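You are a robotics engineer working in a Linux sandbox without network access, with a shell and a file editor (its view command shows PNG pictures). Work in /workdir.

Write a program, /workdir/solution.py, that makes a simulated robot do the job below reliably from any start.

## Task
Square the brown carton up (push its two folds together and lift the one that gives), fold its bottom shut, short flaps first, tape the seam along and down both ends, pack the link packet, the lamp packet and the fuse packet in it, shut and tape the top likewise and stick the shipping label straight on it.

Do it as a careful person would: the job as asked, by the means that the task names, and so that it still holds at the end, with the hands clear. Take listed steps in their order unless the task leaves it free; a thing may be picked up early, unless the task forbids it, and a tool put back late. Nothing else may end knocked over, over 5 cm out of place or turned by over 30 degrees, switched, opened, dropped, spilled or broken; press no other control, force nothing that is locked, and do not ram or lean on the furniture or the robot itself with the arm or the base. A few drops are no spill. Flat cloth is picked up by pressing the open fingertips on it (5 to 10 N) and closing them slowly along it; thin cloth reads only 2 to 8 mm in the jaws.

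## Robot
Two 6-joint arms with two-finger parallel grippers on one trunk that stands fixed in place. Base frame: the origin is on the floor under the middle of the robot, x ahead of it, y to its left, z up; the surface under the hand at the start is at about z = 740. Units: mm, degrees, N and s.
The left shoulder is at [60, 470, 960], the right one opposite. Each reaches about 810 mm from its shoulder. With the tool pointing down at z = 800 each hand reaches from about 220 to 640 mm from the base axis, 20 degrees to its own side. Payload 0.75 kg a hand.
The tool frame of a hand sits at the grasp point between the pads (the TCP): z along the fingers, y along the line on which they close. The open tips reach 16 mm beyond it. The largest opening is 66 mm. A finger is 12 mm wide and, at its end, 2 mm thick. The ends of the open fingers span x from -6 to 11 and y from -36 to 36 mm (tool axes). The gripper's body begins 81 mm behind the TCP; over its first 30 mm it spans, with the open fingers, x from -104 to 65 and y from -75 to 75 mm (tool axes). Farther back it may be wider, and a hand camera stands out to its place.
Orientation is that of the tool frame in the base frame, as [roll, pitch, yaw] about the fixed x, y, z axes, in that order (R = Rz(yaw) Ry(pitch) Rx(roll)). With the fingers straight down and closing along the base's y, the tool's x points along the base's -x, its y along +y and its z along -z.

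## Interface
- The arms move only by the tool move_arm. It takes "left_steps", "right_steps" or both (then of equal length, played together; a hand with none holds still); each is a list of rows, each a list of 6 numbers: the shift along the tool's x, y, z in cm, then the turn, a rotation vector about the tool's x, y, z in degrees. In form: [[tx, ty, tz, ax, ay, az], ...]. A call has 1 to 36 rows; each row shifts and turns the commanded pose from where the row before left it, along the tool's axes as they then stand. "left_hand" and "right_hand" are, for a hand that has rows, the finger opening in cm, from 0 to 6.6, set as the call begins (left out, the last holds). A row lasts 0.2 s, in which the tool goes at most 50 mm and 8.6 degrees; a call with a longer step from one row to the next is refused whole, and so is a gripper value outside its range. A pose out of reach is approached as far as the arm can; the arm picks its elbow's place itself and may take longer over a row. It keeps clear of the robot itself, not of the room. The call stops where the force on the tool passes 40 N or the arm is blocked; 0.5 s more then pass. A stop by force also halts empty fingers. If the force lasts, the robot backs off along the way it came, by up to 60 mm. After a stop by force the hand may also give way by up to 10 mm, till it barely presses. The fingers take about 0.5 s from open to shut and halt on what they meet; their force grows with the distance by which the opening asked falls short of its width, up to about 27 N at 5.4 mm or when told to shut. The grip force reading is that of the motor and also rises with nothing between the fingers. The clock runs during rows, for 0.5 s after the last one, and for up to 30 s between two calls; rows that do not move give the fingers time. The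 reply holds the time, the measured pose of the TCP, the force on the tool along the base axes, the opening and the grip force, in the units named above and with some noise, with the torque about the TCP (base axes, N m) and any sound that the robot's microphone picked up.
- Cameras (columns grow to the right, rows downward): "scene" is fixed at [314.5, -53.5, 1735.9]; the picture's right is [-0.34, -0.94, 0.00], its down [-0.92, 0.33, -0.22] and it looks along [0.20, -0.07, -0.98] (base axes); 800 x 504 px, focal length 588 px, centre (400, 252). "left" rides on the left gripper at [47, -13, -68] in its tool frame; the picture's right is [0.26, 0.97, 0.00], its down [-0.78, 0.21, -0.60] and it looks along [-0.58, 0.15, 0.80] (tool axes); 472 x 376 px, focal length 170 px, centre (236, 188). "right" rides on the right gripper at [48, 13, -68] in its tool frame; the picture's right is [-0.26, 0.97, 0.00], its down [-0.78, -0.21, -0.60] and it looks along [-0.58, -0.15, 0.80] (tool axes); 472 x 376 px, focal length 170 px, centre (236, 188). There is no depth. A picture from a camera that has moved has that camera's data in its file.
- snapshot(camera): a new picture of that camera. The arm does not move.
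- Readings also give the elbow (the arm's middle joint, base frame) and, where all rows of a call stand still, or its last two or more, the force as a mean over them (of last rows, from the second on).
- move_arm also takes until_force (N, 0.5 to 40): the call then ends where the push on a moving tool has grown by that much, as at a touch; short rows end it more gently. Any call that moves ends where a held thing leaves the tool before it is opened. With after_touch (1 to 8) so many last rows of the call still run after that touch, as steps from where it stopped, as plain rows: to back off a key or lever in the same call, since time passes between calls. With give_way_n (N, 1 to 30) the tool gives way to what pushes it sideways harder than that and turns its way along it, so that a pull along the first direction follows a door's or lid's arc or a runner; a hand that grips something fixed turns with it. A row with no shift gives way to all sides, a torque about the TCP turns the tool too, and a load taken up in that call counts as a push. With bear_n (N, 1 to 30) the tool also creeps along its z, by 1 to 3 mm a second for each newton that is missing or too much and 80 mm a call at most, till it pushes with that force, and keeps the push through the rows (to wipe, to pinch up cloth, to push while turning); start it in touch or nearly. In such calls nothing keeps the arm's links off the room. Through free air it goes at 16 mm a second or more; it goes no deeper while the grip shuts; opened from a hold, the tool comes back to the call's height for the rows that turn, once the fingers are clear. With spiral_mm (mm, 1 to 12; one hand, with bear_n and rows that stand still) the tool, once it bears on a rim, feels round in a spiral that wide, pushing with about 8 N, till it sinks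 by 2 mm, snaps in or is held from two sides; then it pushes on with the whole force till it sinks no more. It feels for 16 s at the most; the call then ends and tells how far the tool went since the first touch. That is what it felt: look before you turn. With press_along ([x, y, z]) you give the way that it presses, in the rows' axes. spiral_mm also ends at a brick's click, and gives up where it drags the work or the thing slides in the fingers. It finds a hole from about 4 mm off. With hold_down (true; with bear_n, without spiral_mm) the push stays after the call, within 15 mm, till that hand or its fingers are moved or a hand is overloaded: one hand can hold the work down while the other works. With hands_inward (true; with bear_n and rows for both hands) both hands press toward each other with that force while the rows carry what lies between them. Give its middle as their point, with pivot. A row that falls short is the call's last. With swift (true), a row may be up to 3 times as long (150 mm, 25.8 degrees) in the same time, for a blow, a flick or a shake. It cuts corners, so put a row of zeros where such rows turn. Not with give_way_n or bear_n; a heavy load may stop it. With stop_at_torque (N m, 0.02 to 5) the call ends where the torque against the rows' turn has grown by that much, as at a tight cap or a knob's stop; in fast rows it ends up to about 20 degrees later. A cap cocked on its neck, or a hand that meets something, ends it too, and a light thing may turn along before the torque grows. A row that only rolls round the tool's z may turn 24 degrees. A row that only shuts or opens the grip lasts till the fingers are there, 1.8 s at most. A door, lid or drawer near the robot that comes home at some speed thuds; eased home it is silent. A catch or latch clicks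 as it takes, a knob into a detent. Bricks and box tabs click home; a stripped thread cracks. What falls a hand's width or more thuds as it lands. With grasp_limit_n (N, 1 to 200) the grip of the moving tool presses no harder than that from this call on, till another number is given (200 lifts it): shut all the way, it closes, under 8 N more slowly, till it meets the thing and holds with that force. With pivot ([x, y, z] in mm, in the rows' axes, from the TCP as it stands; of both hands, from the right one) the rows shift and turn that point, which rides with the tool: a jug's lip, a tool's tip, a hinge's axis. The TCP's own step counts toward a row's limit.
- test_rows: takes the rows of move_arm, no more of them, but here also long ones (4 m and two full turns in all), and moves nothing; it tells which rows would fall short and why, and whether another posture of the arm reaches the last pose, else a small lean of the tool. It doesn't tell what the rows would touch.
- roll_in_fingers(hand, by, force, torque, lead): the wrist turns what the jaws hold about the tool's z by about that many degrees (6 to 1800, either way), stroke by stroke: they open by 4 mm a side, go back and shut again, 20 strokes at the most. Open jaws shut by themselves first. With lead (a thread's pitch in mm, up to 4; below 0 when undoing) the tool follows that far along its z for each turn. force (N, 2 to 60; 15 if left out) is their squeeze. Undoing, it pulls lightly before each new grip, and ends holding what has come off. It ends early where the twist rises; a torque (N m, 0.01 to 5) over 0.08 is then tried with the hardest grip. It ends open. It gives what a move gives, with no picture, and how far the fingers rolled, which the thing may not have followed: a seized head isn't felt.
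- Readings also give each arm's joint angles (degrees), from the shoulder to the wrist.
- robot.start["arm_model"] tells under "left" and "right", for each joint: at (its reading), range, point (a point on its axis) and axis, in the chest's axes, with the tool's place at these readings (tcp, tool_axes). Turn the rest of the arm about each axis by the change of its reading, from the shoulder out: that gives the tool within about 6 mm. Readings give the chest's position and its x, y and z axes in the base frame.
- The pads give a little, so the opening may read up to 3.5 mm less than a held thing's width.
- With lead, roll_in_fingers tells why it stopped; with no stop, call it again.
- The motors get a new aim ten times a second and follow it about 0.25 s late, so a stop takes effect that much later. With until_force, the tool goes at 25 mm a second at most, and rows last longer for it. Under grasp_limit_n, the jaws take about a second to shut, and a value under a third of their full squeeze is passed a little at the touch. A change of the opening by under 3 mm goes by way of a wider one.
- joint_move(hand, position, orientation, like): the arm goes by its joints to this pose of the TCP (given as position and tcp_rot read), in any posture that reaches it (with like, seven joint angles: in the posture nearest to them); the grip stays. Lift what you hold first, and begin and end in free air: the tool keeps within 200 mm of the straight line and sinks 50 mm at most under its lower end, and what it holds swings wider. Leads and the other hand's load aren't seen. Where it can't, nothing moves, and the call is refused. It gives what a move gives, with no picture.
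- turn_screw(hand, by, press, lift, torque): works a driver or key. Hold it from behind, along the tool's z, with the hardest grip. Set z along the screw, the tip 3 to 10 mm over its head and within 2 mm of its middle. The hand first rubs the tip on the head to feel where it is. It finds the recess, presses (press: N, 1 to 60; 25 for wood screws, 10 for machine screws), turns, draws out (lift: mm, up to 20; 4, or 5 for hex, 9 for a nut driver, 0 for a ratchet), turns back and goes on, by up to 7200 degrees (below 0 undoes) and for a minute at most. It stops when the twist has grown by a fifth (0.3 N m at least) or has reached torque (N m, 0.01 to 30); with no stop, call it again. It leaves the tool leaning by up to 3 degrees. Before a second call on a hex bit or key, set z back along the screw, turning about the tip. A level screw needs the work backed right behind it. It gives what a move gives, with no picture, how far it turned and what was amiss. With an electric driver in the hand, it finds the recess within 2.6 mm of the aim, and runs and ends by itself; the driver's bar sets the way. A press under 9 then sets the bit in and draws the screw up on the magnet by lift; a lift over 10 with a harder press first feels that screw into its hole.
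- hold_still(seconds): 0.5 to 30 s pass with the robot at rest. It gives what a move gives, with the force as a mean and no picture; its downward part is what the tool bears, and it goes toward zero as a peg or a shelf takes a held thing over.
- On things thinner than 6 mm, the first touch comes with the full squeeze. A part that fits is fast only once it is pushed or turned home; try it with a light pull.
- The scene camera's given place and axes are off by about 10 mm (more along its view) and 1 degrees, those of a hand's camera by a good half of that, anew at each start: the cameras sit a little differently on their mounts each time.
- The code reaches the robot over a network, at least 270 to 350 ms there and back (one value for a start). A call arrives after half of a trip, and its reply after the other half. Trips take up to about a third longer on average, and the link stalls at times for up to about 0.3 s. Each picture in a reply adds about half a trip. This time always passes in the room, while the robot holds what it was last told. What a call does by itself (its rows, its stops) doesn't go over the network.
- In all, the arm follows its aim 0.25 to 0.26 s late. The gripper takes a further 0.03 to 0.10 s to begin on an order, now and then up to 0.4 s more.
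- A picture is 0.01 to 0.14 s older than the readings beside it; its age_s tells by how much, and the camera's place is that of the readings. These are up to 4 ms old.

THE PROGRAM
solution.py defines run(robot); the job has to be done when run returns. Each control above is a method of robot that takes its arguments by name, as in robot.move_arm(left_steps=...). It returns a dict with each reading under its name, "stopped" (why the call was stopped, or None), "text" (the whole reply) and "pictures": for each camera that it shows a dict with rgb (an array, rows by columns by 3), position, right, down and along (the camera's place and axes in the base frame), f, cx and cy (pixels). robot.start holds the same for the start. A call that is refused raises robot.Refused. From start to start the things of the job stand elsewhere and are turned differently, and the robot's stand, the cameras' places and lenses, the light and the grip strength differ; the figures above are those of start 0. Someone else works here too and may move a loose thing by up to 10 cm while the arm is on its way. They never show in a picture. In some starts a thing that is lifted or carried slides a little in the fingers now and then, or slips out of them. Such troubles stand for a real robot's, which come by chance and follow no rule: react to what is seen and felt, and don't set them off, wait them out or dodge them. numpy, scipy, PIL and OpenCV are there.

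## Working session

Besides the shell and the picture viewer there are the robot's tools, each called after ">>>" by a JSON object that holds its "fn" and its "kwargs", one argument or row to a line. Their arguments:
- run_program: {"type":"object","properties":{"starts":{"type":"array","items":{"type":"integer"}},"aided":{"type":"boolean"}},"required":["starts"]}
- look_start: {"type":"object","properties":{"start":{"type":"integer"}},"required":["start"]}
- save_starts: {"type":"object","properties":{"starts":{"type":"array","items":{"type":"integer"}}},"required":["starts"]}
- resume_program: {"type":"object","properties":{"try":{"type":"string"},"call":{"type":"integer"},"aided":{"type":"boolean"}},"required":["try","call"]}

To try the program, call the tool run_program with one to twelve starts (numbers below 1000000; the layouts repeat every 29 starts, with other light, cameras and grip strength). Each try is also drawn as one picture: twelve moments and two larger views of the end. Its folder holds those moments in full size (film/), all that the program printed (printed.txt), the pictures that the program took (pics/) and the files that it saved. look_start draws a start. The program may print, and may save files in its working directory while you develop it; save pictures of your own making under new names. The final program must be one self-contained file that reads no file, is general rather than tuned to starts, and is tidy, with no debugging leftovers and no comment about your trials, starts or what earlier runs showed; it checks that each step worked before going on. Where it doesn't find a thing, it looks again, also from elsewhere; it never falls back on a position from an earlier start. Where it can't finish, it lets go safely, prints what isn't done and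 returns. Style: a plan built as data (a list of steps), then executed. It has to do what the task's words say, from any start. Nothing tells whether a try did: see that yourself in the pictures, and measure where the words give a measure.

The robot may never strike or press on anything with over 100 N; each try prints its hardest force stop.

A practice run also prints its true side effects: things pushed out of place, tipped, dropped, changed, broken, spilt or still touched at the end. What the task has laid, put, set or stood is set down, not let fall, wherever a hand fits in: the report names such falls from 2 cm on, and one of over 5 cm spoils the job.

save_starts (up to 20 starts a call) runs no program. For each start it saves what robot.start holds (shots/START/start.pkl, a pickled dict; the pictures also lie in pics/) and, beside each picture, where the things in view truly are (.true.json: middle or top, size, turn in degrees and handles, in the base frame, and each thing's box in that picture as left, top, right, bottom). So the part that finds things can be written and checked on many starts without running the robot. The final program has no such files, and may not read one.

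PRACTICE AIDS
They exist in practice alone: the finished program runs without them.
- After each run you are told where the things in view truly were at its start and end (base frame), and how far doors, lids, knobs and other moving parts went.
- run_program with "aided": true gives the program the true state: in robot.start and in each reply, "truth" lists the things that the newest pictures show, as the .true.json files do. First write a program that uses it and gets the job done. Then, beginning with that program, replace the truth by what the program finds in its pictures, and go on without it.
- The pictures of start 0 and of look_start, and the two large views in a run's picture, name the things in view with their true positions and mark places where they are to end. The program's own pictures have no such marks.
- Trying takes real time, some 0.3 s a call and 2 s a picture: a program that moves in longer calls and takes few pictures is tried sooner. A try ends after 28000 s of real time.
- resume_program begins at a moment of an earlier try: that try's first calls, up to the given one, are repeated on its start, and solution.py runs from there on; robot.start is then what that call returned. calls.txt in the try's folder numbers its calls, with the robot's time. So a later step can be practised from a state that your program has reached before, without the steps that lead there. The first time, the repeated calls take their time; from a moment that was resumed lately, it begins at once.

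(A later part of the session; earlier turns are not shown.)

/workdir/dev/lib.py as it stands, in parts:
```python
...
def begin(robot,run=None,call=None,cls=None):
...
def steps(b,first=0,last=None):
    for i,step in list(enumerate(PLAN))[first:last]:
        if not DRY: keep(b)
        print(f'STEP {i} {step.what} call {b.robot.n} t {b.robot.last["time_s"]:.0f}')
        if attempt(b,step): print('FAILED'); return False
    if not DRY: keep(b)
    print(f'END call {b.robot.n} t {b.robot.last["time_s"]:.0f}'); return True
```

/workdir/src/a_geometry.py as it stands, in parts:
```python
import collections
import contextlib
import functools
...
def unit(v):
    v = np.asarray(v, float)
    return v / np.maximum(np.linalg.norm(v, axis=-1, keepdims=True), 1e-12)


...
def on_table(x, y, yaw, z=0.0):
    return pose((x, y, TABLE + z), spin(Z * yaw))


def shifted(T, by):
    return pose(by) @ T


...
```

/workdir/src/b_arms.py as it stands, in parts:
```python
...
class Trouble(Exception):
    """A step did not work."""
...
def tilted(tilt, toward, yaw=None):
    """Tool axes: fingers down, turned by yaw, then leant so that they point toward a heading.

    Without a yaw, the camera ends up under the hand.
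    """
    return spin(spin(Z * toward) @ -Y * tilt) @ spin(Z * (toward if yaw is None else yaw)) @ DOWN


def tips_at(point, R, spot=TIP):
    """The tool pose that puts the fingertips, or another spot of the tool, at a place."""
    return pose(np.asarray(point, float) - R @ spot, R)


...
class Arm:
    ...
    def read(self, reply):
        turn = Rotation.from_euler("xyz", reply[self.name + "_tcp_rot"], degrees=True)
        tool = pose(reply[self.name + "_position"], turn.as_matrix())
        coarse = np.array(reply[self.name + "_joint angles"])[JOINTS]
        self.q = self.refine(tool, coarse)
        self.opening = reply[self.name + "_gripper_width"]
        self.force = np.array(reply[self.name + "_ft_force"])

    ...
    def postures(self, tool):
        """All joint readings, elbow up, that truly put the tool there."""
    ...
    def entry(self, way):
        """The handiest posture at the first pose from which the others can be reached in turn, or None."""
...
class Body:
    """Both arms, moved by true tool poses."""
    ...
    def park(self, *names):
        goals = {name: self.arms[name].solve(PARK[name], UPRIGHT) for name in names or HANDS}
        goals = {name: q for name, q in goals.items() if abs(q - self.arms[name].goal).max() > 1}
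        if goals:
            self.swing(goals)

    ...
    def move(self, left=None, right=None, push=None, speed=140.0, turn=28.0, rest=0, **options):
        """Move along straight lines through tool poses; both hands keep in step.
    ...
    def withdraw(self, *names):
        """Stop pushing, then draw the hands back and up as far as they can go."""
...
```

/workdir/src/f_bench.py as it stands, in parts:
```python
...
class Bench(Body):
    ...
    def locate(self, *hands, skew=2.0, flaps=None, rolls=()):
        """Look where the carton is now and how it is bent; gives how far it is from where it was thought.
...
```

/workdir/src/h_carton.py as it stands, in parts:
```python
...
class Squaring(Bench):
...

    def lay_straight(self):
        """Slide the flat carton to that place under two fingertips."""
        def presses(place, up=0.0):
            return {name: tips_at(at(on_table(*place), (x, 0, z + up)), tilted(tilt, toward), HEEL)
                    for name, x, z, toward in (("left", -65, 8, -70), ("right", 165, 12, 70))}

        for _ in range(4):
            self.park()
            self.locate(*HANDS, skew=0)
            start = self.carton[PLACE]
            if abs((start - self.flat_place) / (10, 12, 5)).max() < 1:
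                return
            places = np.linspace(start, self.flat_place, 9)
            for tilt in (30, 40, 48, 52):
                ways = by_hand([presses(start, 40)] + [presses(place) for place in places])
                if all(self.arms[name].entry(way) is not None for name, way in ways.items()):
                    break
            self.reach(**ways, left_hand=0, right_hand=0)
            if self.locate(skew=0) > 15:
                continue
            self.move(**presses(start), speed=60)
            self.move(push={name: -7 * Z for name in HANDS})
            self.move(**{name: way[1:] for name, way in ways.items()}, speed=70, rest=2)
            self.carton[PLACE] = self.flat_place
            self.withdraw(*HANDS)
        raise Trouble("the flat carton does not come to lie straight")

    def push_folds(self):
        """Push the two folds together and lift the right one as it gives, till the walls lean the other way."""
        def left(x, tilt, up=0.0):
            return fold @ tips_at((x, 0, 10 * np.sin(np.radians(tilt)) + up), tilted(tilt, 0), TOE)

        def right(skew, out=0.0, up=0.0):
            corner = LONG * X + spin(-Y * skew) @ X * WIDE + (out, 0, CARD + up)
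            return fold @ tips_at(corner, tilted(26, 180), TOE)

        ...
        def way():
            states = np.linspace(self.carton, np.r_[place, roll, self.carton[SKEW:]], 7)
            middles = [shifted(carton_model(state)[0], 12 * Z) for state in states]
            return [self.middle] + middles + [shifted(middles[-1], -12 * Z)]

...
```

```bash
cd /workdir; ls src dev; grep -q "^import collections" src/a_geometry.py || sed -i 's/^import contextlib/import collections\nimport contextlib/' src/a_geometry.py
timeout 550 python dev/dry.py 9
```

```text
dev:
__pycache__
base.py
dry.py
exp.py
flaps028.py
geo.py
lib.py
src_old
tape031.py
tape034.py
tape039.py

src:
a_geometry.py
b_arms.py
c_vision.py
d_things.py
e_calibrate.py
f_bench.py
g_packets.py
h_carton.py
z_job.py
0 [296. 260.   0.]   link l 0 [318. 210.   0.]   lamp l 38 [550. 210. 180.]   fuse l 0 [390. 210.   0.] FAIL square the carton up the left hand cannot reach all that it has to ['square:136', 'lay_straight:52', 'reach:290']
1 [228. 340.   0.]   link l 20 [250. 290.   0.]   lamp l 20 [330. 290.   0.]   fuse l 0 [410. 290.   0.] ok 64 calls 167 s cpu 2 [ 365. -125.  -90.]
2 [304. 320.  12.]   link l 0 [485. 307.  12.] ok 44 calls 120 s cpu 1 [415. -85. -90.]
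3 [368. 316.   0.]   lamp l 0 [534. 266.   0.]   link l 0 [614. 266.   0.] FAIL square the carton up the left hand cannot reach all that it has to ['square:136', 'lay_straight:52', 'reach:290']
4 [312. 296.  -4.]   fuse l 0 [330. 245.  -4.]   link r 52 [397. 160. 176.]   link l 0 [402. 240.  -4.] FAIL square the carton up the left hand cannot reach all that it has to ['square:136', 'lay_straight:52', 'reach:290']
5 [184. 100.   2.]   fuse r 20 [376.  57.   2.] FAIL lay the packets aside there is no way to move the packets aside ['make_room:80', 'next_shift:69']
6 [384. 336.  -2.]   link l 0 [500. 282.  -2.]   fuse l 0 [572. 279.  -2.] ok 54 calls 140 s cpu 2 [ 405. -155.  -90.]
7 [308. 256.  -2.]   link l 0 [480. 200.  -2.]   lamp l 20 [560. 197. 178.]   fuse l 0 [328. 205.  -2.] FAIL square the carton up the left hand cannot reach all that it has to ['square:136', 'lay_straight:52', 'reach:290']
8 [300. 240.   0.]   link l 0 [450. 190.   0.]   lamp l 20 [530. 190.   0.]   fuse l 0 [322. 190.   0.] FAIL square the carton up the left hand cannot reach all that it has to ['square:136', 'lay_straight:52', 'reach:290']
9 [232. 308.   0.]   lamp l 0 [254. 258.   0.] FAIL square the carton up the left hand cannot reach all that it has to ['square:136', 'lay_straight:52', 'reach:290']
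10 [300. 328.  -2.]   link l 0 [488. 271.  -2.]   lamp l 20 [568. 269.  -2.] FAIL square the carton up the left hand cannot reach all that it has to ['square:136', 'lay_straight:52', 'reach:290']
11 [284. 140.   0.] FAIL lay the packets aside there is no way to move the packets aside ['make_room:80', 'next_shift:69']
12 [176. 252.   0.]   link l 0 [358. 202.   0.]   lamp l 0 [438. 202.   0.]   fuse l 0 [246. 202.   0.] FAIL square the carton up the left hand cannot reach all that it has to ['square:136', 'lay_straight:52', 'reach:290']
13 [184. 264.   2.]   link l 0 [456. 223.   2.]   lamp l 0 [344. 220.   2.]   fuse l 0 [240. 216.   2.] FAIL square the carton up the left hand cannot reach all that it has to ['square:136', 'lay_straight:52', 'reach:290']
14 [296. 288.   0.]   link l 0 [318. 238.   0.]   lamp l 0 [558. 238.   0.]   fuse l 0 [390. 238.   0.] FAIL square the carton up the left hand cannot reach all that it has to ['square:136', 'lay_straight:52', 'reach:290']
15 [284. 272.  -2.]   link l 20 [304. 221.  -2.]   fuse l 0 [376. 219.  -2.] FAIL lay the packets aside there is no way to move the packets aside ['make_room:80', 'next_shift:69']
16 [236. 320.   0.]   link l 0 [258. 270.   0.]   lamp l 20 [338. 270.   0.]   fuse l 0 [418. 270.   0.] FAIL square the carton up the left hand cannot reach all that it has to ['square:136', 'lay_straight:52', 'reach:290']
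17 [240. 288.   0.]   link l 20 [262. 238.   0.]   lamp l 0 [406. 238.   0.]   fuse l 0 [486. 238.   0.] FAIL square the carton up the left hand cannot reach all that it has to ['square:136', 'lay_straight:52', 'reach:290']
18 [260. 384.   0.]   link l 0 [282. 334.   0.] ok 44 calls 119 s cpu 1 [ 350. -140.  -90.]
```

```bash
cd /workdir; python - <<'E'
s=open('src/h_carton.py').read()
old=s[s.index('    def lay_straight'):s.index('    def push_folds')]
s=s.replace(old,'''    def sliding_ways(self):
        """Fingertip poses that slide the flat carton there: of both hands or, if it is too far, of the right."""
        frames = [on_table(*place) for place in np.linspace(self.carton[PLACE], self.flat_place, 9)]
        choices = [{"left": (-70, 8, tilted(tilt, -60)), "right": (165, 12, tilted(30, 60))} for tilt in (25, 35, 45)]
        for choice in choices + [{"right": (70, 12, tilted(30, 35))}]:
            ways = {name: [tips_at(at(T, (x, 0, z)), R, HEEL) for T in [shifted(frames[0], 40 * Z)] + frames]
                    for name, (x, z, R) in choice.items()}
            if all(self.arms[name].entry(way) is not None for name, way in ways.items()):
                break
        return ways

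    def lay_straight(self):
        """Slide the flat carton to the place for squaring."""
        for _ in range(5):
            self.park()
            self.locate(*HANDS, skew=0)
            if abs((self.carton[PLACE] - self.flat_place) / (10, 12, 5)).max() < 1:
                return
            ways = self.sliding_ways()
            self.reach(**ways, **{name + "_hand": 6.6 * (len(ways) == 1) for name in ways})
            if self.locate(skew=0) > 15:
                continue
            self.move(**{name: way[1] for name, way in ways.items()}, speed=60)
            self.move(push={name: -7 * Z for name in ways})
            self.move(**{name: way[2:] for name, way in ways.items()}, speed=70, rest=2, push={
                name: 3 * unit(np.diff(np.array(way)[1:, :3, 3], axis=0)) - 7 * Z for name, way in ways.items()})
            self.carton[PLACE] = self.flat_place
            self.withdraw(*ways)
        raise Trouble("the flat carton does not come to lie straight")

''')
open('src/h_carton.py','w').write(s)
E
cat > dev/dry_more.py <<'E'
_entry=Arm.entry; _reach=Body.reach
def reach(b,left=None,right=None,**k):
    try: _reach(b,left,right,**k)
    except Trouble:
        for h,w in zip(HANDS,(left,right)):
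            if w is not None and b.arms[h].entry(np.reshape(w,(-1,4,4))) is None:
                a=b.arms[h]; print('\n  ',h,[(round(np.linalg.norm(at(T,-200*Z)-a.shoulder)),*[q[3:].round().astype(int).tolist() for q in a.postures(T)[:1]]) for T in np.reshape(w,(-1,4,4))])
        raise
Body.reach=reach
E
python dev/dry.py 9 0 4 8 9 12 16 | cut -c1-400
```

```text
0 [296. 260.   0.]   link l 0 [318. 210.   0.]   lamp l 38 [550. 210. 180.]   fuse l 0 [390. 210.   0.] ok 63 calls 168 s cpu 2 [ 365. -140.  -90.]
4 [312. 296.  -4.]   fuse l 0 [330. 245.  -4.]   link r 52 [397. 160. 176.]   link l 0 [402. 240.  -4.] ok 63 calls 164 s cpu 2 [ 365. -140.  -90.]
8 [300. 240.   0.]   link l 0 [450. 190.   0.]   lamp l 20 [530. 190.   0.]   fuse l 0 [322. 190.   0.] ok 63 calls 165 s cpu 2 [ 365. -140.  -90.]
9 [232. 308.   0.]   lamp l 0 [254. 258.   0.] FAIL square the carton up the right wrist would have to flip ['square:139', 'lay_straight:59', 'move:315']
12 [176. 252.   0.]   link l 0 [358. 202.   0.]   lamp l 0 [438. 202.   0.]   fuse l 0 [246. 202.   0.] ok 63 calls 162 s cpu 2 [ 325. -140.  -90.]
16 [236. 320.   0.]   link l 0 [258. 270.   0.]   lamp l 20 [338. 270.   0.]   fuse l 0 [418. 270.   0.] ok 63 calls 162 s cpu 2 [ 365. -120.  -90.]
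```

```bash
cd /workdir; cat >> dev/dry_more.py <<'E'
_onward=Arm.onward
def onward(a,q,T):
    try: return _onward(a,q,T)
    except Trouble:
        if sys._getframe(1).f_code.co_name=='move': print('\n  from',q,a.postures(T),round(np.linalg.norm(at(T,-200*Z)-a.shoulder)))
        raise
Arm.onward=onward
E
python dev/dry.py 9 9
```

```text
9 [232. 308.   0.]   lamp l 0 [254. 258.   0.]
  from [ 32.3  26.8 122.5  61.2   1.5 -63.5] [array([  33.9,   25.9,  124.6,  130.4,    0.7, -131.3]), array([ 33.9,  25.9, 124.6, -49.6,  -0.7,  48.7])] 333
 FAIL square the carton up the right wrist would have to flip ['square:139', 'lay_straight:59', 'move:315']
```

```bash
cd /workdir && ls && wc -l src/*.py dev/*.py
```

```text
ck
dev
pics
runs
shots
solution.py
src
start0
tmp
   151 src/a_geometry.py
   384 src/b_arms.py
   218 src/c_vision.py
   105 src/d_things.py
    70 src/e_calibrate.py
   135 src/f_bench.py
   165 src/g_packets.py
   201 src/h_carton.py
    61 src/z_job.py
    75 dev/base.py
    59 dev/dry.py
    16 dev/dry_more.py
    53 dev/exp.py
    27 dev/flaps028.py
    17 dev/geo.py
   175 dev/lib.py
    33 dev/tape031.py
    23 dev/tape034.py
    27 dev/tape039.py
  1995 total
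```

```bash
cd /workdir && cat src/a_geometry.py src/b_arms.py
```

```text
import collections
import contextlib
import functools
import itertools
import re

import cv2
import numpy as np
from scipy.optimize import least_squares
from scipy.spatial import ConvexHull
from scipy.spatial.transform import Rotation

HANDS = ("left", "right")
TABLE = 740.0
X, Y, Z = np.eye(3)


# ---------------------------------------------------------------- geometry

def unit(v):
    v = np.asarray(v, float)
    return v / np.maximum(np.linalg.norm(v, axis=-1, keepdims=True), 1e-12)


def spin(degrees):
    """Rotation matrix of a rotation vector given in degrees."""
    return cv2.Rodrigues(np.radians(np.asarray(degrees, float)))[0]


def spin_of(R):
    return Rotation.from_matrix(R[:3, :3]).as_rotvec(degrees=True)


def pose(p=(0, 0, 0), R=np.eye(3)):
    T = np.eye(4)
    T[:3, :3], T[:3, 3] = R, p
    return T


def inv(T):
    return pose(-T[:3, :3].T @ T[:3, 3], T[:3, :3].T)


def at(T, points):
    return np.asarray(points, float) @ T[:3, :3].T + T[:3, 3]


def about(point, degrees):
    """The turn by a rotation vector about an axis through a point."""
    R = spin(degrees)
    return pose(np.asarray(point, float) - R @ point, R)


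def on_table(x, y, yaw, z=0.0):
    return pose((x, y, TABLE + z), spin(Z * yaw))


def shifted(T, by):
    return pose(by) @ T


def heading(v):
    return float(np.degrees(np.arctan2(v[1], v[0])))


def wrap(angle, period=360.0):
    return (angle + period / 2) % period - period / 2


def aim(z, x=None, y=None):
    """Axes with the given z, and with x or y as near to the hint as may be."""
    z = unit(z)
    if x is None:
        x = np.cross(y, z)
    x = unit(x - z * np.dot(x, z))
    return np.column_stack([x, np.cross(z, x), z])


def blend(A, B, s):
    turn = spin_of(A[:3, :3].T @ B[:3, :3])
    return pose(A[:3, 3] + s * (B[:3, 3] - A[:3, 3]), A[:3, :3] @ spin(s * turn))


def gap(A, B):
    """Distance and angle between two poses."""
    return np.linalg.norm(A[:3, 3] - B[:3, 3]), np.linalg.norm(spin_of(A[:3, :3].T @ B[:3, :3]))


class Solid:
    """A convex body: its corners, face planes and edges."""

    def __init__(self, points):
        hull = ConvexHull(np.asarray(points, float))
        self.points = hull.points[hull.vertices]
        self.planes, face = np.unique(hull.equations.round(5) + 0.0, axis=0, return_inverse=True)
        face = face.ravel()
        edges, sides = [], []
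        for i, (corners, neighbours) in enumerate(zip(hull.simplices, hull.neighbors)):
            for k, j in enumerate(neighbours):
                if i < j and face[i] != face[j]:
                    edges.append(hull.points[np.delete(corners, k)])
                    sides.append((face[i], face[j]))
        self.edges, self.sides = np.array(edges), np.array(sides)
        self.skin = np.vstack([np.linspace(a, b, int(np.linalg.norm(b - a) / 16) + 2) for a, b in edges])

    def depth(self, points):
        """About how far points lie outside the body; below zero inside."""
        return (points @ self.planes[:, :3].T + self.planes[:, 3]).max(-1)

    def hit(self, eye, rays):
        """How far along each ray the body is met; infinite where it is missed."""
        slope = rays @ self.planes[:, :3].T
        slope[abs(slope) < 1e-9] = 1e-9
        t = -(self.planes[:, :3] @ eye + self.planes[:, 3]) / slope
        enter = np.where(slope < 0, t, 0).max(-1)
        leave = np.where(slope > 0, t, np.inf).min(-1)
        return np.where(enter < leave, enter, np.inf)

    def outline(self, eye):
        facing = self.planes[:, :3] @ eye + self.planes[:, 3] > 0
        return self.edges[facing[self.sides[:, 0]] != facing[self.sides[:, 1]]]


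def block(xs, ys, zs):
    return Solid(list(itertools.product(xs, ys, zs)))


def disc(x, y, radius, zs, n=24):
    turns = np.arange(n) * 2 * np.pi / n
    return Solid([(x + radius * np.cos(a), y + radius * np.sin(a), z) for a in turns for z in zs])


def placed(solids, T):
    return [(solid, T) for solid in solids]


def skin(parts):
    return np.vstack([at(T, solid.skin) for solid, T in parts])


def clearance(parts, others):
    """About how far the edges of some (solid, pose) parts keep from the others."""
    points = skin(parts)
    return min((solid.depth(at(inv(T), points)).min() for solid, T in others), default=np.inf)


def cast(parts, eye, rays):
    """Distance to the nearest of the parts along each ray; infinite where none is met."""
    return np.min([solid.hit(at(inv(T), eye), rays @ T[:3, :3]) for solid, T in parts], 0)


# ---------------------------------------------------------------- arms

class Trouble(Exception):
    """A step did not work."""


JOINTS = [0, 1, 3, 4, 5, 6]
FRICTION = np.array([0.08, 0.7, 0.35, 0.15, 0.15, 0.15])      # degrees that a moving joint trails
LINK_LOADS = ((1, 0.8, (12, 0, 207)), (2, 0.79, (0, 0, 106)), (3, 0.42, (0, 0, 51)),
              (4, 0.42, (0, 0, 47)), (5, 0.6, (-8, 0, -110)))
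SAG = np.array([0, 0.13, 0.15, 0.7, 0.2, 3.0])                 # degrees for each N m of own weight
GIVE = np.array([0.78, 0.13, 0.15, 0.7, 0.4, 3.0])             # degrees for each N m from outside
SAG_AT_REST = np.array([0, -0.3, -0.25, 0, 0, 0])
DOWN = aim(-Z, x=-X)
PARK = {"left": pose((330, 380, 1020), DOWN), "right": pose((330, -560, 1020), DOWN)}
UPRIGHT = np.array([0, 0, 0, 0, 60, 0])
STRIDE = np.array([4.5, 4.5, 6, 13, 11, 16])                   # degrees in a row through free air
OTHER = {"left": "right", "right": "left"}
HEEL, TOE = np.array([10.0, 0.0, 15.0]), np.array([0.0, 0.0, 15.0])   # the tips' two corners
TIP = np.array([5.0, 0.0, 16.0])                               # middle of the fingertips, tool axes
HAND_SOLIDS = [block((-22, 30), (-75, 75), (-112, -81)), block((-30, 30), (-30, 30), (-225, -110)),
               block((-130, -62), (-32, 32), (-165, -105)), block((36, 62), (-26, 26), (-95, -64))]
LINK_SOLIDS = {1: block((-30, 85), (-45, 45), (60, 330)), 2: block((-30, 30), (-45, 45), (-30, 200)),
               3: block((-35, 35), (-40, 40), (0, 120))}
# The table, the robot's own beam, and the back of the table, where the leaflet leans.
FURNITURE = [block((0, 1200), (-1200, 1200), (400, TABLE)), block((-200, 160), (-600, 600), (400, 860)),
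             Solid([(x, y, z) for x, z in ((665, TABLE), (1200, TABLE), (790, 1080), (1200, 1080)) for y in (-560, 20)])]


@functools.cache
def fingers(opening):
    corners = [(0, -1, 15), (10, -1, 15), (0, 1, 15), (10, 1, 15), (-22, 4, -55), (26, 4, -55),
               (-22, 24, -55), (26, 28, -55), (-20, 4, -81), (20, 4, -81), (-20, 22, -81), (20, 22, -81)]
    return [Solid([(x, side * (opening / 2 + y), z) for x, y, z in corners]) for side in (1, -1)]


def finger_end(opening, side):
    """The wedge that a finger's end shows to the cameras."""
    corners = [(0.35, -0.9, 13.7), (9.9, -0.9, 13.7), (0.35, 0.6, 13.7), (9.9, 0.6, 13.7),
               (-11.4, 2.25, -20), (16.6, 2.25, -20), (-11.4, 10, -20), (16.6, 15.5, -20)]
    return Solid([(x, side * (opening / 2 + y), z) for x, y, z in corners])


def tilted(tilt, toward, yaw=None):
    """Tool axes: fingers down, turned by yaw, then leant so that they point toward a heading.

    Without a yaw, the camera ends up under the hand.
    """
    return spin(spin(Z * toward) @ -Y * tilt) @ spin(Z * (toward if yaw is None else yaw)) @ DOWN


def tips_at(point, R, spot=TIP):
    """The tool pose that puts the fingertips, or another spot of the tool, at a place."""
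    return pose(np.asarray(point, float) - R @ spot, R)


def by_hand(moments):
    """Turn a list of {hand: value} into {hand: list of values}."""
    return {name: [moment[name] for moment in moments] for name in moments[0]}


class Arm:
    """One arm: its kinematics, what its readings are off by, and what it was last told."""

    def __init__(self, name, start):
        model = start["arm_model"][name]
        points = np.array(model["point"])
        upper = points[3] - points[1]
        self.name = name
        self.sign = np.sign(model["axis"][0][2])
        self.shoulder = points[1] + np.round(start["chest position"])
        self.upper = np.linalg.norm(upper)
        self.fore = np.linalg.norm(points[5] - points[3])
        self.hand = np.linalg.norm(model["tcp"] - points[5])
        ahead = spin(Z * self.sign * model["at"][0]) @ X
        self.crook = np.degrees(np.arctan2(upper @ ahead, upper[2])) - model["at"][1]
        self.limits = np.array(model["range"])[JOINTS]
        self.axes = np.array([Z * self.sign, Y, Y, Z * self.sign, Y, Z * self.sign])
        self.links = np.array([self.shoulder, 0 * Z, spin(Y * self.crook) @ Z * self.upper,
                               Z * (self.fore - 100), Z * 100, Z * self.hand])
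        self.base, self.offset = np.eye(4), np.zeros(6)
        self.lean, self.trim, self.bent = np.zeros((3, 6))
        self.push, self.spot, self.held = np.zeros(3), TIP, []
        self.read(start)
        self.goal, self.told = self.q.copy(), self.frames(self.q)[-1]
        picture = start["pictures"][name]
        self.given_mount = inv(self.told) @ camera_pose(picture)
        self.mount = self.given_mount

    def read(self, reply):
        turn = Rotation.from_euler("xyz", reply[self.name + "_tcp_rot"], degrees=True)
        tool = pose(reply[self.name + "_position"], turn.as_matrix())
        coarse = np.array(reply[self.name + "_joint angles"])[JOINTS]
        self.q = self.refine(tool, coarse)
        self.opening = reply[self.name + "_gripper_width"]
        self.force = np.array(reply[self.name + "_ft_force"])

    def frames(self, q):
        T, frames = np.eye(4), []
        for link, axis, angle in zip(self.links, self.axes, q):
            T = T @ pose(link, spin(axis * angle))
            frames.append(T)
        return frames

    def jacobian(self, q):
        """Tool shift in mm and turn in degrees for one degree of each joint."""
        frames = self.frames(q)
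        axes = np.array([F[:3, :3] @ a for F, a in zip(frames, self.axes)])
        levers = np.array([frames[-1][:3, 3] - F[:3, 3] for F in frames])
        return np.vstack([np.radians(np.cross(axes, levers)).T, axes.T])

    def refine(self, tool, q):
        """Joint readings near q that give this tool reading."""
        for _ in range(3):
            now, J = self.frames(q)[-1], self.jacobian(q)
            miss = np.r_[tool[:3, 3] - now[:3, 3], spin_of(tool[:3, :3] @ now[:3, :3].T)]
            q = q + np.linalg.solve(J.T @ J + 0.3 * np.eye(6), J.T @ miss)
        return q

    def place(self, q):
        """Where the tool truly is at these joint readings."""
        return self.base @ self.frames(q + self.offset)[-1]

    @property
    def now(self):
        return self.place(self.q)

    @property
    def aimed(self):
        return self.place(self.goal)

    def postures(self, tool):
        """All joint readings, elbow up, that truly put the tool there."""
        T = inv(self.base) @ tool
        wrist = T[:3, 3] - self.hand * T[:3, 2] - self.shoulder
        bend = (wrist @ wrist - self.upper ** 2 - self.fore ** 2) / (2 * self.upper * self.fore)
        if abs(bend) > 1:
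            return []
        bend = np.arccos(bend)
        lift = np.arctan2(np.hypot(*wrist[:2]), wrist[2]) - np.arctan2(
            self.fore * np.sin(bend), self.upper + self.fore * np.cos(bend))
        lift, bend, swing = np.degrees(lift), np.degrees(bend), heading(wrist)
        R = (spin(Z * swing) @ spin(Y * (lift + bend))).T @ T[:3, :3]
        found = []
        for way in (1, -1):
            roll, pitch = heading(way * R[:, 2]), way * np.degrees(np.arccos(np.clip(R[2, 2], -1, 1)))
            twist = heading(((spin(Z * roll) @ spin(Y * pitch)).T @ R)[:, 0])
            q = np.array([swing * self.sign, lift - self.crook, bend + self.crook,
                          roll * self.sign, pitch, twist * self.sign]) - self.offset
            if (q > self.limits[:, 0] + 2).all() and (q < self.limits[:, 1] - 2).all() and q[2] > 20:
                found.append(q)
        return found

    def solve(self, tool, near):
        found = self.postures(tool)
        if not found:
            raise Trouble(f"the {self.name} hand cannot reach {tool[:3, 3].round()}")
        return min(found, key=lambda q: abs(q - near).sum())

    def onward(self, q, tool):
        """The next joint readings on a way."""
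        then = self.solve(tool, q)
        if abs(then - q).max() > 60:
            raise Trouble(f"the {self.name} wrist would have to flip")
        return then

    def entry(self, way):
        """The handiest posture at the first pose from which the others can be reached in turn, or None."""
        if not all(self.postures(tool) for tool in way):
            return None
        for first in sorted(self.postures(way[0]), key=lambda q: abs(q - self.goal).sum() + 3 * abs(q[3])):
            with contextlib.suppress(Trouble):
                q = first
                for start, end in zip(way, way[1:]):
                    rows = int(np.max(np.divide(gap(start, end), (30, 6)))) + 1
                    for row in range(rows):
                        q = self.onward(q, blend(start, end, (row + 1) / rows))
                return first
        return None

    def parts(self, q):
        """The solids of the fingers, the hand, the links and what is held."""
        frames = [self.base @ F for F in self.frames(q + self.offset)]
        return (placed(fingers(round(self.opening)) + HAND_SOLIDS, frames[-1])
                + [(solid, frames[link]) for link, solid in LINK_SOLIDS.items()]
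                + [(solid, frames[-1] @ T) for solid, T in self.held])

    def sag(self, q):
        frames, torque = self.frames(q), np.zeros(6)
        for link, mass, centre in LINK_LOADS:
            point = at(frames[link], centre)
            for j, F in enumerate(frames[:link + 1]):
                lever, axis = point - F[:3, 3], F[:3, :3] @ self.axes[j]
                torque[j] += 0.00981 * mass * (lever[0] * axis[1] - lever[1] * axis[0])
        return SAG * torque + SAG_AT_REST

    def give(self, q, force, spot):
        """How much further the joints must be sent for a spot of the tool to bear a force."""
        J, lever = self.jacobian(q), self.frames(q)[-1][:3, :3] @ spot
        return GIVE * (np.degrees(J[:3].T @ force) + J[3:].T @ np.cross(lever, force)) / 1000

    def order(self, q):
        """The pose to command so that the soft joints arrive at q and push as they should."""
        bent = self.give(q, self.push, self.spot)
        step = q + bent - self.goal - self.bent
        self.lean = np.clip(np.where(abs(step) < 1e-3, 0.7, 1.0) * self.lean + step / 0.25, -1, 1)
        self.goal, self.bent = q, bent
        return self.frames(q - self.sag(q) + bent + FRICTION * self.lean + self.trim)[-1]

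    def slacken(self):
        """After a stop, the command is where the arm stands."""
        self.goal, self.told = self.q.copy(), self.frames(self.q)[-1]
        self.lean, self.trim, self.bent = np.zeros((3, 6))
        self.push = np.zeros(3)


class Body:
    """Both arms, moved by true tool poses."""

    def __init__(self, robot):
        self.robot = robot
        self.arms = {name: Arm(name, robot.start) for name in HANDS}
        self.left, self.right = self.arms["left"], self.arms["right"]
        self.sounds = []

    def take(self, reply):
        for arm in self.arms.values():
            arm.read(reply)
        self.sounds += re.findall(r"\w+", str(reply.get("heard") or ""))
        return reply["stopped"]

    def wait(self, seconds=0.5):
        self.take(self.robot.hold_still(seconds=seconds))

    def obstacles(self):
        """What the arms have to keep clear of, as (solid, pose) parts."""
        return placed(FURNITURE, np.eye(4))

    def routes(self, goals):
        """Ways by the joints to the goals, as rows: the straight one first, then higher and wider ones."""
        ends = {name: (self.arms[name].goal, q) for name, q in goals.items()}
        rise = np.array([0, -9, 0, 0, 0, 0])
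        steps = sorted(itertools.product(range(4), repeat=2), key=sum)
        for wide, (first, last) in itertools.product((False, True), steps):
            stops = []
            for name, (start, end) in ends.items():
                rest = self.arms[name].solve(PARK[name], UPRIGHT)[:3]
                stops.append([start, start + first * rise, *[np.r_[rest, q[3:]] for q in (start, end) if wide],
                              end + last * rise, end])
            stops = np.swapaxes(stops, 0, 1)
            rows = [np.linspace(a, b, int(np.ceil(np.linalg.norm((b - a) / STRIDE, axis=1).max())) + 1)[1:]
                    for a, b in zip(stops, stops[1:])]
            yield dict(zip(goals, np.swapaxes(np.vstack([stops[:1], *rows]), 0, 1)))

    def room(self, route, obstacles):
        """By how much a route keeps farther from everything than it has to."""
        kept = []
        for row in zip(*route.values()):
            parts = {name: arm.parts(dict(zip(route, row)).get(name, arm.goal)) for name, arm in self.arms.items()}
            kept.append([clearance(parts[name], obstacles + parts[OTHER[name]]) for name in route])
        kept = np.array(kept)
        away = 3 * np.arange(len(kept))[:, None] - 4
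        return (kept - np.minimum(np.minimum(kept[0] + away, kept[-1] + away[::-1]), 22)).min()

    def swing(self, goals, **options):
        """Go through free air by the joints, round what is in the way."""
        obstacles, best = self.obstacles(), (-np.inf, None)
        for route in self.routes(goals):
            best = max(best, (self.room(route, obstacles), route), key=lambda tried: tried[0])
            if best[0] >= 0:
                break
        if best[0] < -14:
            raise Trouble(f"there is no free way for the {' and '.join(goals)} hand")
        for name in goals:
            self.arms[name].trim = np.zeros(6)
        self.play({name: [(q, np.zeros(3)) for q in rows] for name, rows in best[1].items()}, **options)

    def park(self, *names):
        goals = {name: self.arms[name].solve(PARK[name], UPRIGHT) for name in names or HANDS}
        goals = {name: q for name, q in goals.items() if abs(q - self.arms[name].goal).max() > 1}
        if goals:
            self.swing(goals)

    def reach(self, left=None, right=None, **options):
        """Swing to the first of a hand's poses, in a posture in which it can go on through the others."""
        goals = {name: self.arms[name].entry(np.reshape(way, (-1, 4, 4)))
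                 for name, way in zip(HANDS, (left, right)) if way is not None}
        for name, q in goals.items():
            if q is None:
                raise Trouble(f"the {name} hand cannot reach all that it has to")
        self.swing(goals, **options)

    def move(self, left=None, right=None, push=None, speed=140.0, turn=28.0, rest=0, **options):
        """Move along straight lines through tool poses; both hands keep in step.

        push gives, for a hand, the force that it is to bear with: one, or one for each pose.
        """
        ways = {}
        for name, way in zip(HANDS, (left, right)):
            arm = self.arms[name]
            if way is not None or name in (push or {}):
                poses = np.reshape(arm.aimed if way is None else way, (-1, 4, 4))
                forces = np.broadcast_to((push or {}).get(name, arm.push), (len(poses), 3))
                ways[name] = [(arm.aimed, arm.push)] + list(zip(poses, forces))
        legs = max(map(len, ways.values()))
        ways = {name: way + way[-1:] * (legs - len(way)) for name, way in ways.items()}
        track = {name: [(self.arms[name].goal, None)] for name in ways}
        for i in range(1, legs):
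            spans = [(*gap(way[i - 1][0], way[i][0]), np.linalg.norm(way[i][1] - way[i - 1][1]))
                     for way in ways.values()]
            rows = max(1, int(np.ceil(np.max(np.divide(spans, (speed, turn, 15))) / 0.2 - 1e-6)))
            for name, way in ways.items():
                (start, first), (end, last) = way[i - 1:i + 1]
                for share in np.arange(1, rows + 1) / rows:
                    q = self.arms[name].onward(track[name][-1][0], blend(start, end, share))
                    track[name].append((q, first + share * (last - first)))
        self.play({name: goals[1:] + goals[-1:] * rest for name, goals in track.items()}, **options)

    def play(self, track, carrying=False, **options):
        """Send joint goals with their pushes, one for each row. Losing hold ends only a carrying move."""
        done, count = 0, len(next(iter(track.values())))
        for _ in range(count + 3):
            part, rows = range(done, min(count, done + 36)), {}
            for name, goals in track.items():
                arm, steps = self.arms[name], []
                for i in part:
                    q, arm.push = goals[i]
                    told = arm.order(q)
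                    step, arm.told = inv(arm.told) @ told, told
                    steps.append(np.r_[step[:3, 3] / 10, spin_of(step)])
                rows[name + "_steps"] = np.array(steps)
            longest = max((np.linalg.norm(r.reshape(-1, 2, 3), axis=2) / (4.95, 8.5)).max() for r in rows.values())
            extra = {"swift": True} if longest > 1 else {}
            stopped = self.take(self.robot.move_arm(**{k: r.tolist() for k, r in rows.items()}, **options, **extra))
            if not stopped:
                done = part.stop
                if done == count:
                    return
            elif "left the tool" in stopped and not carrying:
                row = re.search(r"row (\d+)", stopped)
                done = part[min(int(row[1]), len(part)) - 1 if row else -1]
                for name in track:
                    self.arms[name].told = self.arms[name].frames(self.arms[name].q)[-1]
            else:
                break
        for name in track:
            self.arms[name].slacken()
        raise Trouble(f"a move was stopped: {stopped}")

    def stay(self, names, rows=1, **options):
        self.play({name: [(self.arms[name].goal, self.arms[name].push)] * rows for name in names}, **options)

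    def grip(self, rows=3, limit=None, **openings):
        """Set finger openings, in mm."""
        options = {name + "_hand": width / 10 for name, width in openings.items()}
        if limit:
            options["grasp_limit_n"] = limit
        self.stay(openings, rows, **options)

    def settle(self, *names, within=1.5, tries=2):
        """Trim the commands of hands in free air till they stand where they were sent."""
        for _ in range(tries):
            late = [self.arms[n] for n in names
                    if np.max(np.divide(gap(self.arms[n].now, self.arms[n].aimed), (1, 0.5))) > within]
            if not late:
                return
            for arm in late:
                miss = arm.goal - arm.q
                arm.trim = arm.trim + 0.8 * miss
                arm.lean = np.where(abs(miss) > 0.1, np.sign(miss), arm.lean) / 0.7
            self.stay([arm.name for arm in late])

    def withdraw(self, *names):
        """Stop pushing, then draw the hands back and up as far as they can go."""
        self.move(push={name: np.zeros(3) for name in names})
        for name in names:
            arm = self.arms[name]
            back = arm.aimed @ pose(-30 * Z)
            for way in ([back, shifted(back, 60 * Z)], [back], [shifted(arm.aimed, 25 * Z)]):
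                with contextlib.suppress(Trouble):
                    self.move(**{name: way}, speed=80)
                    break
```

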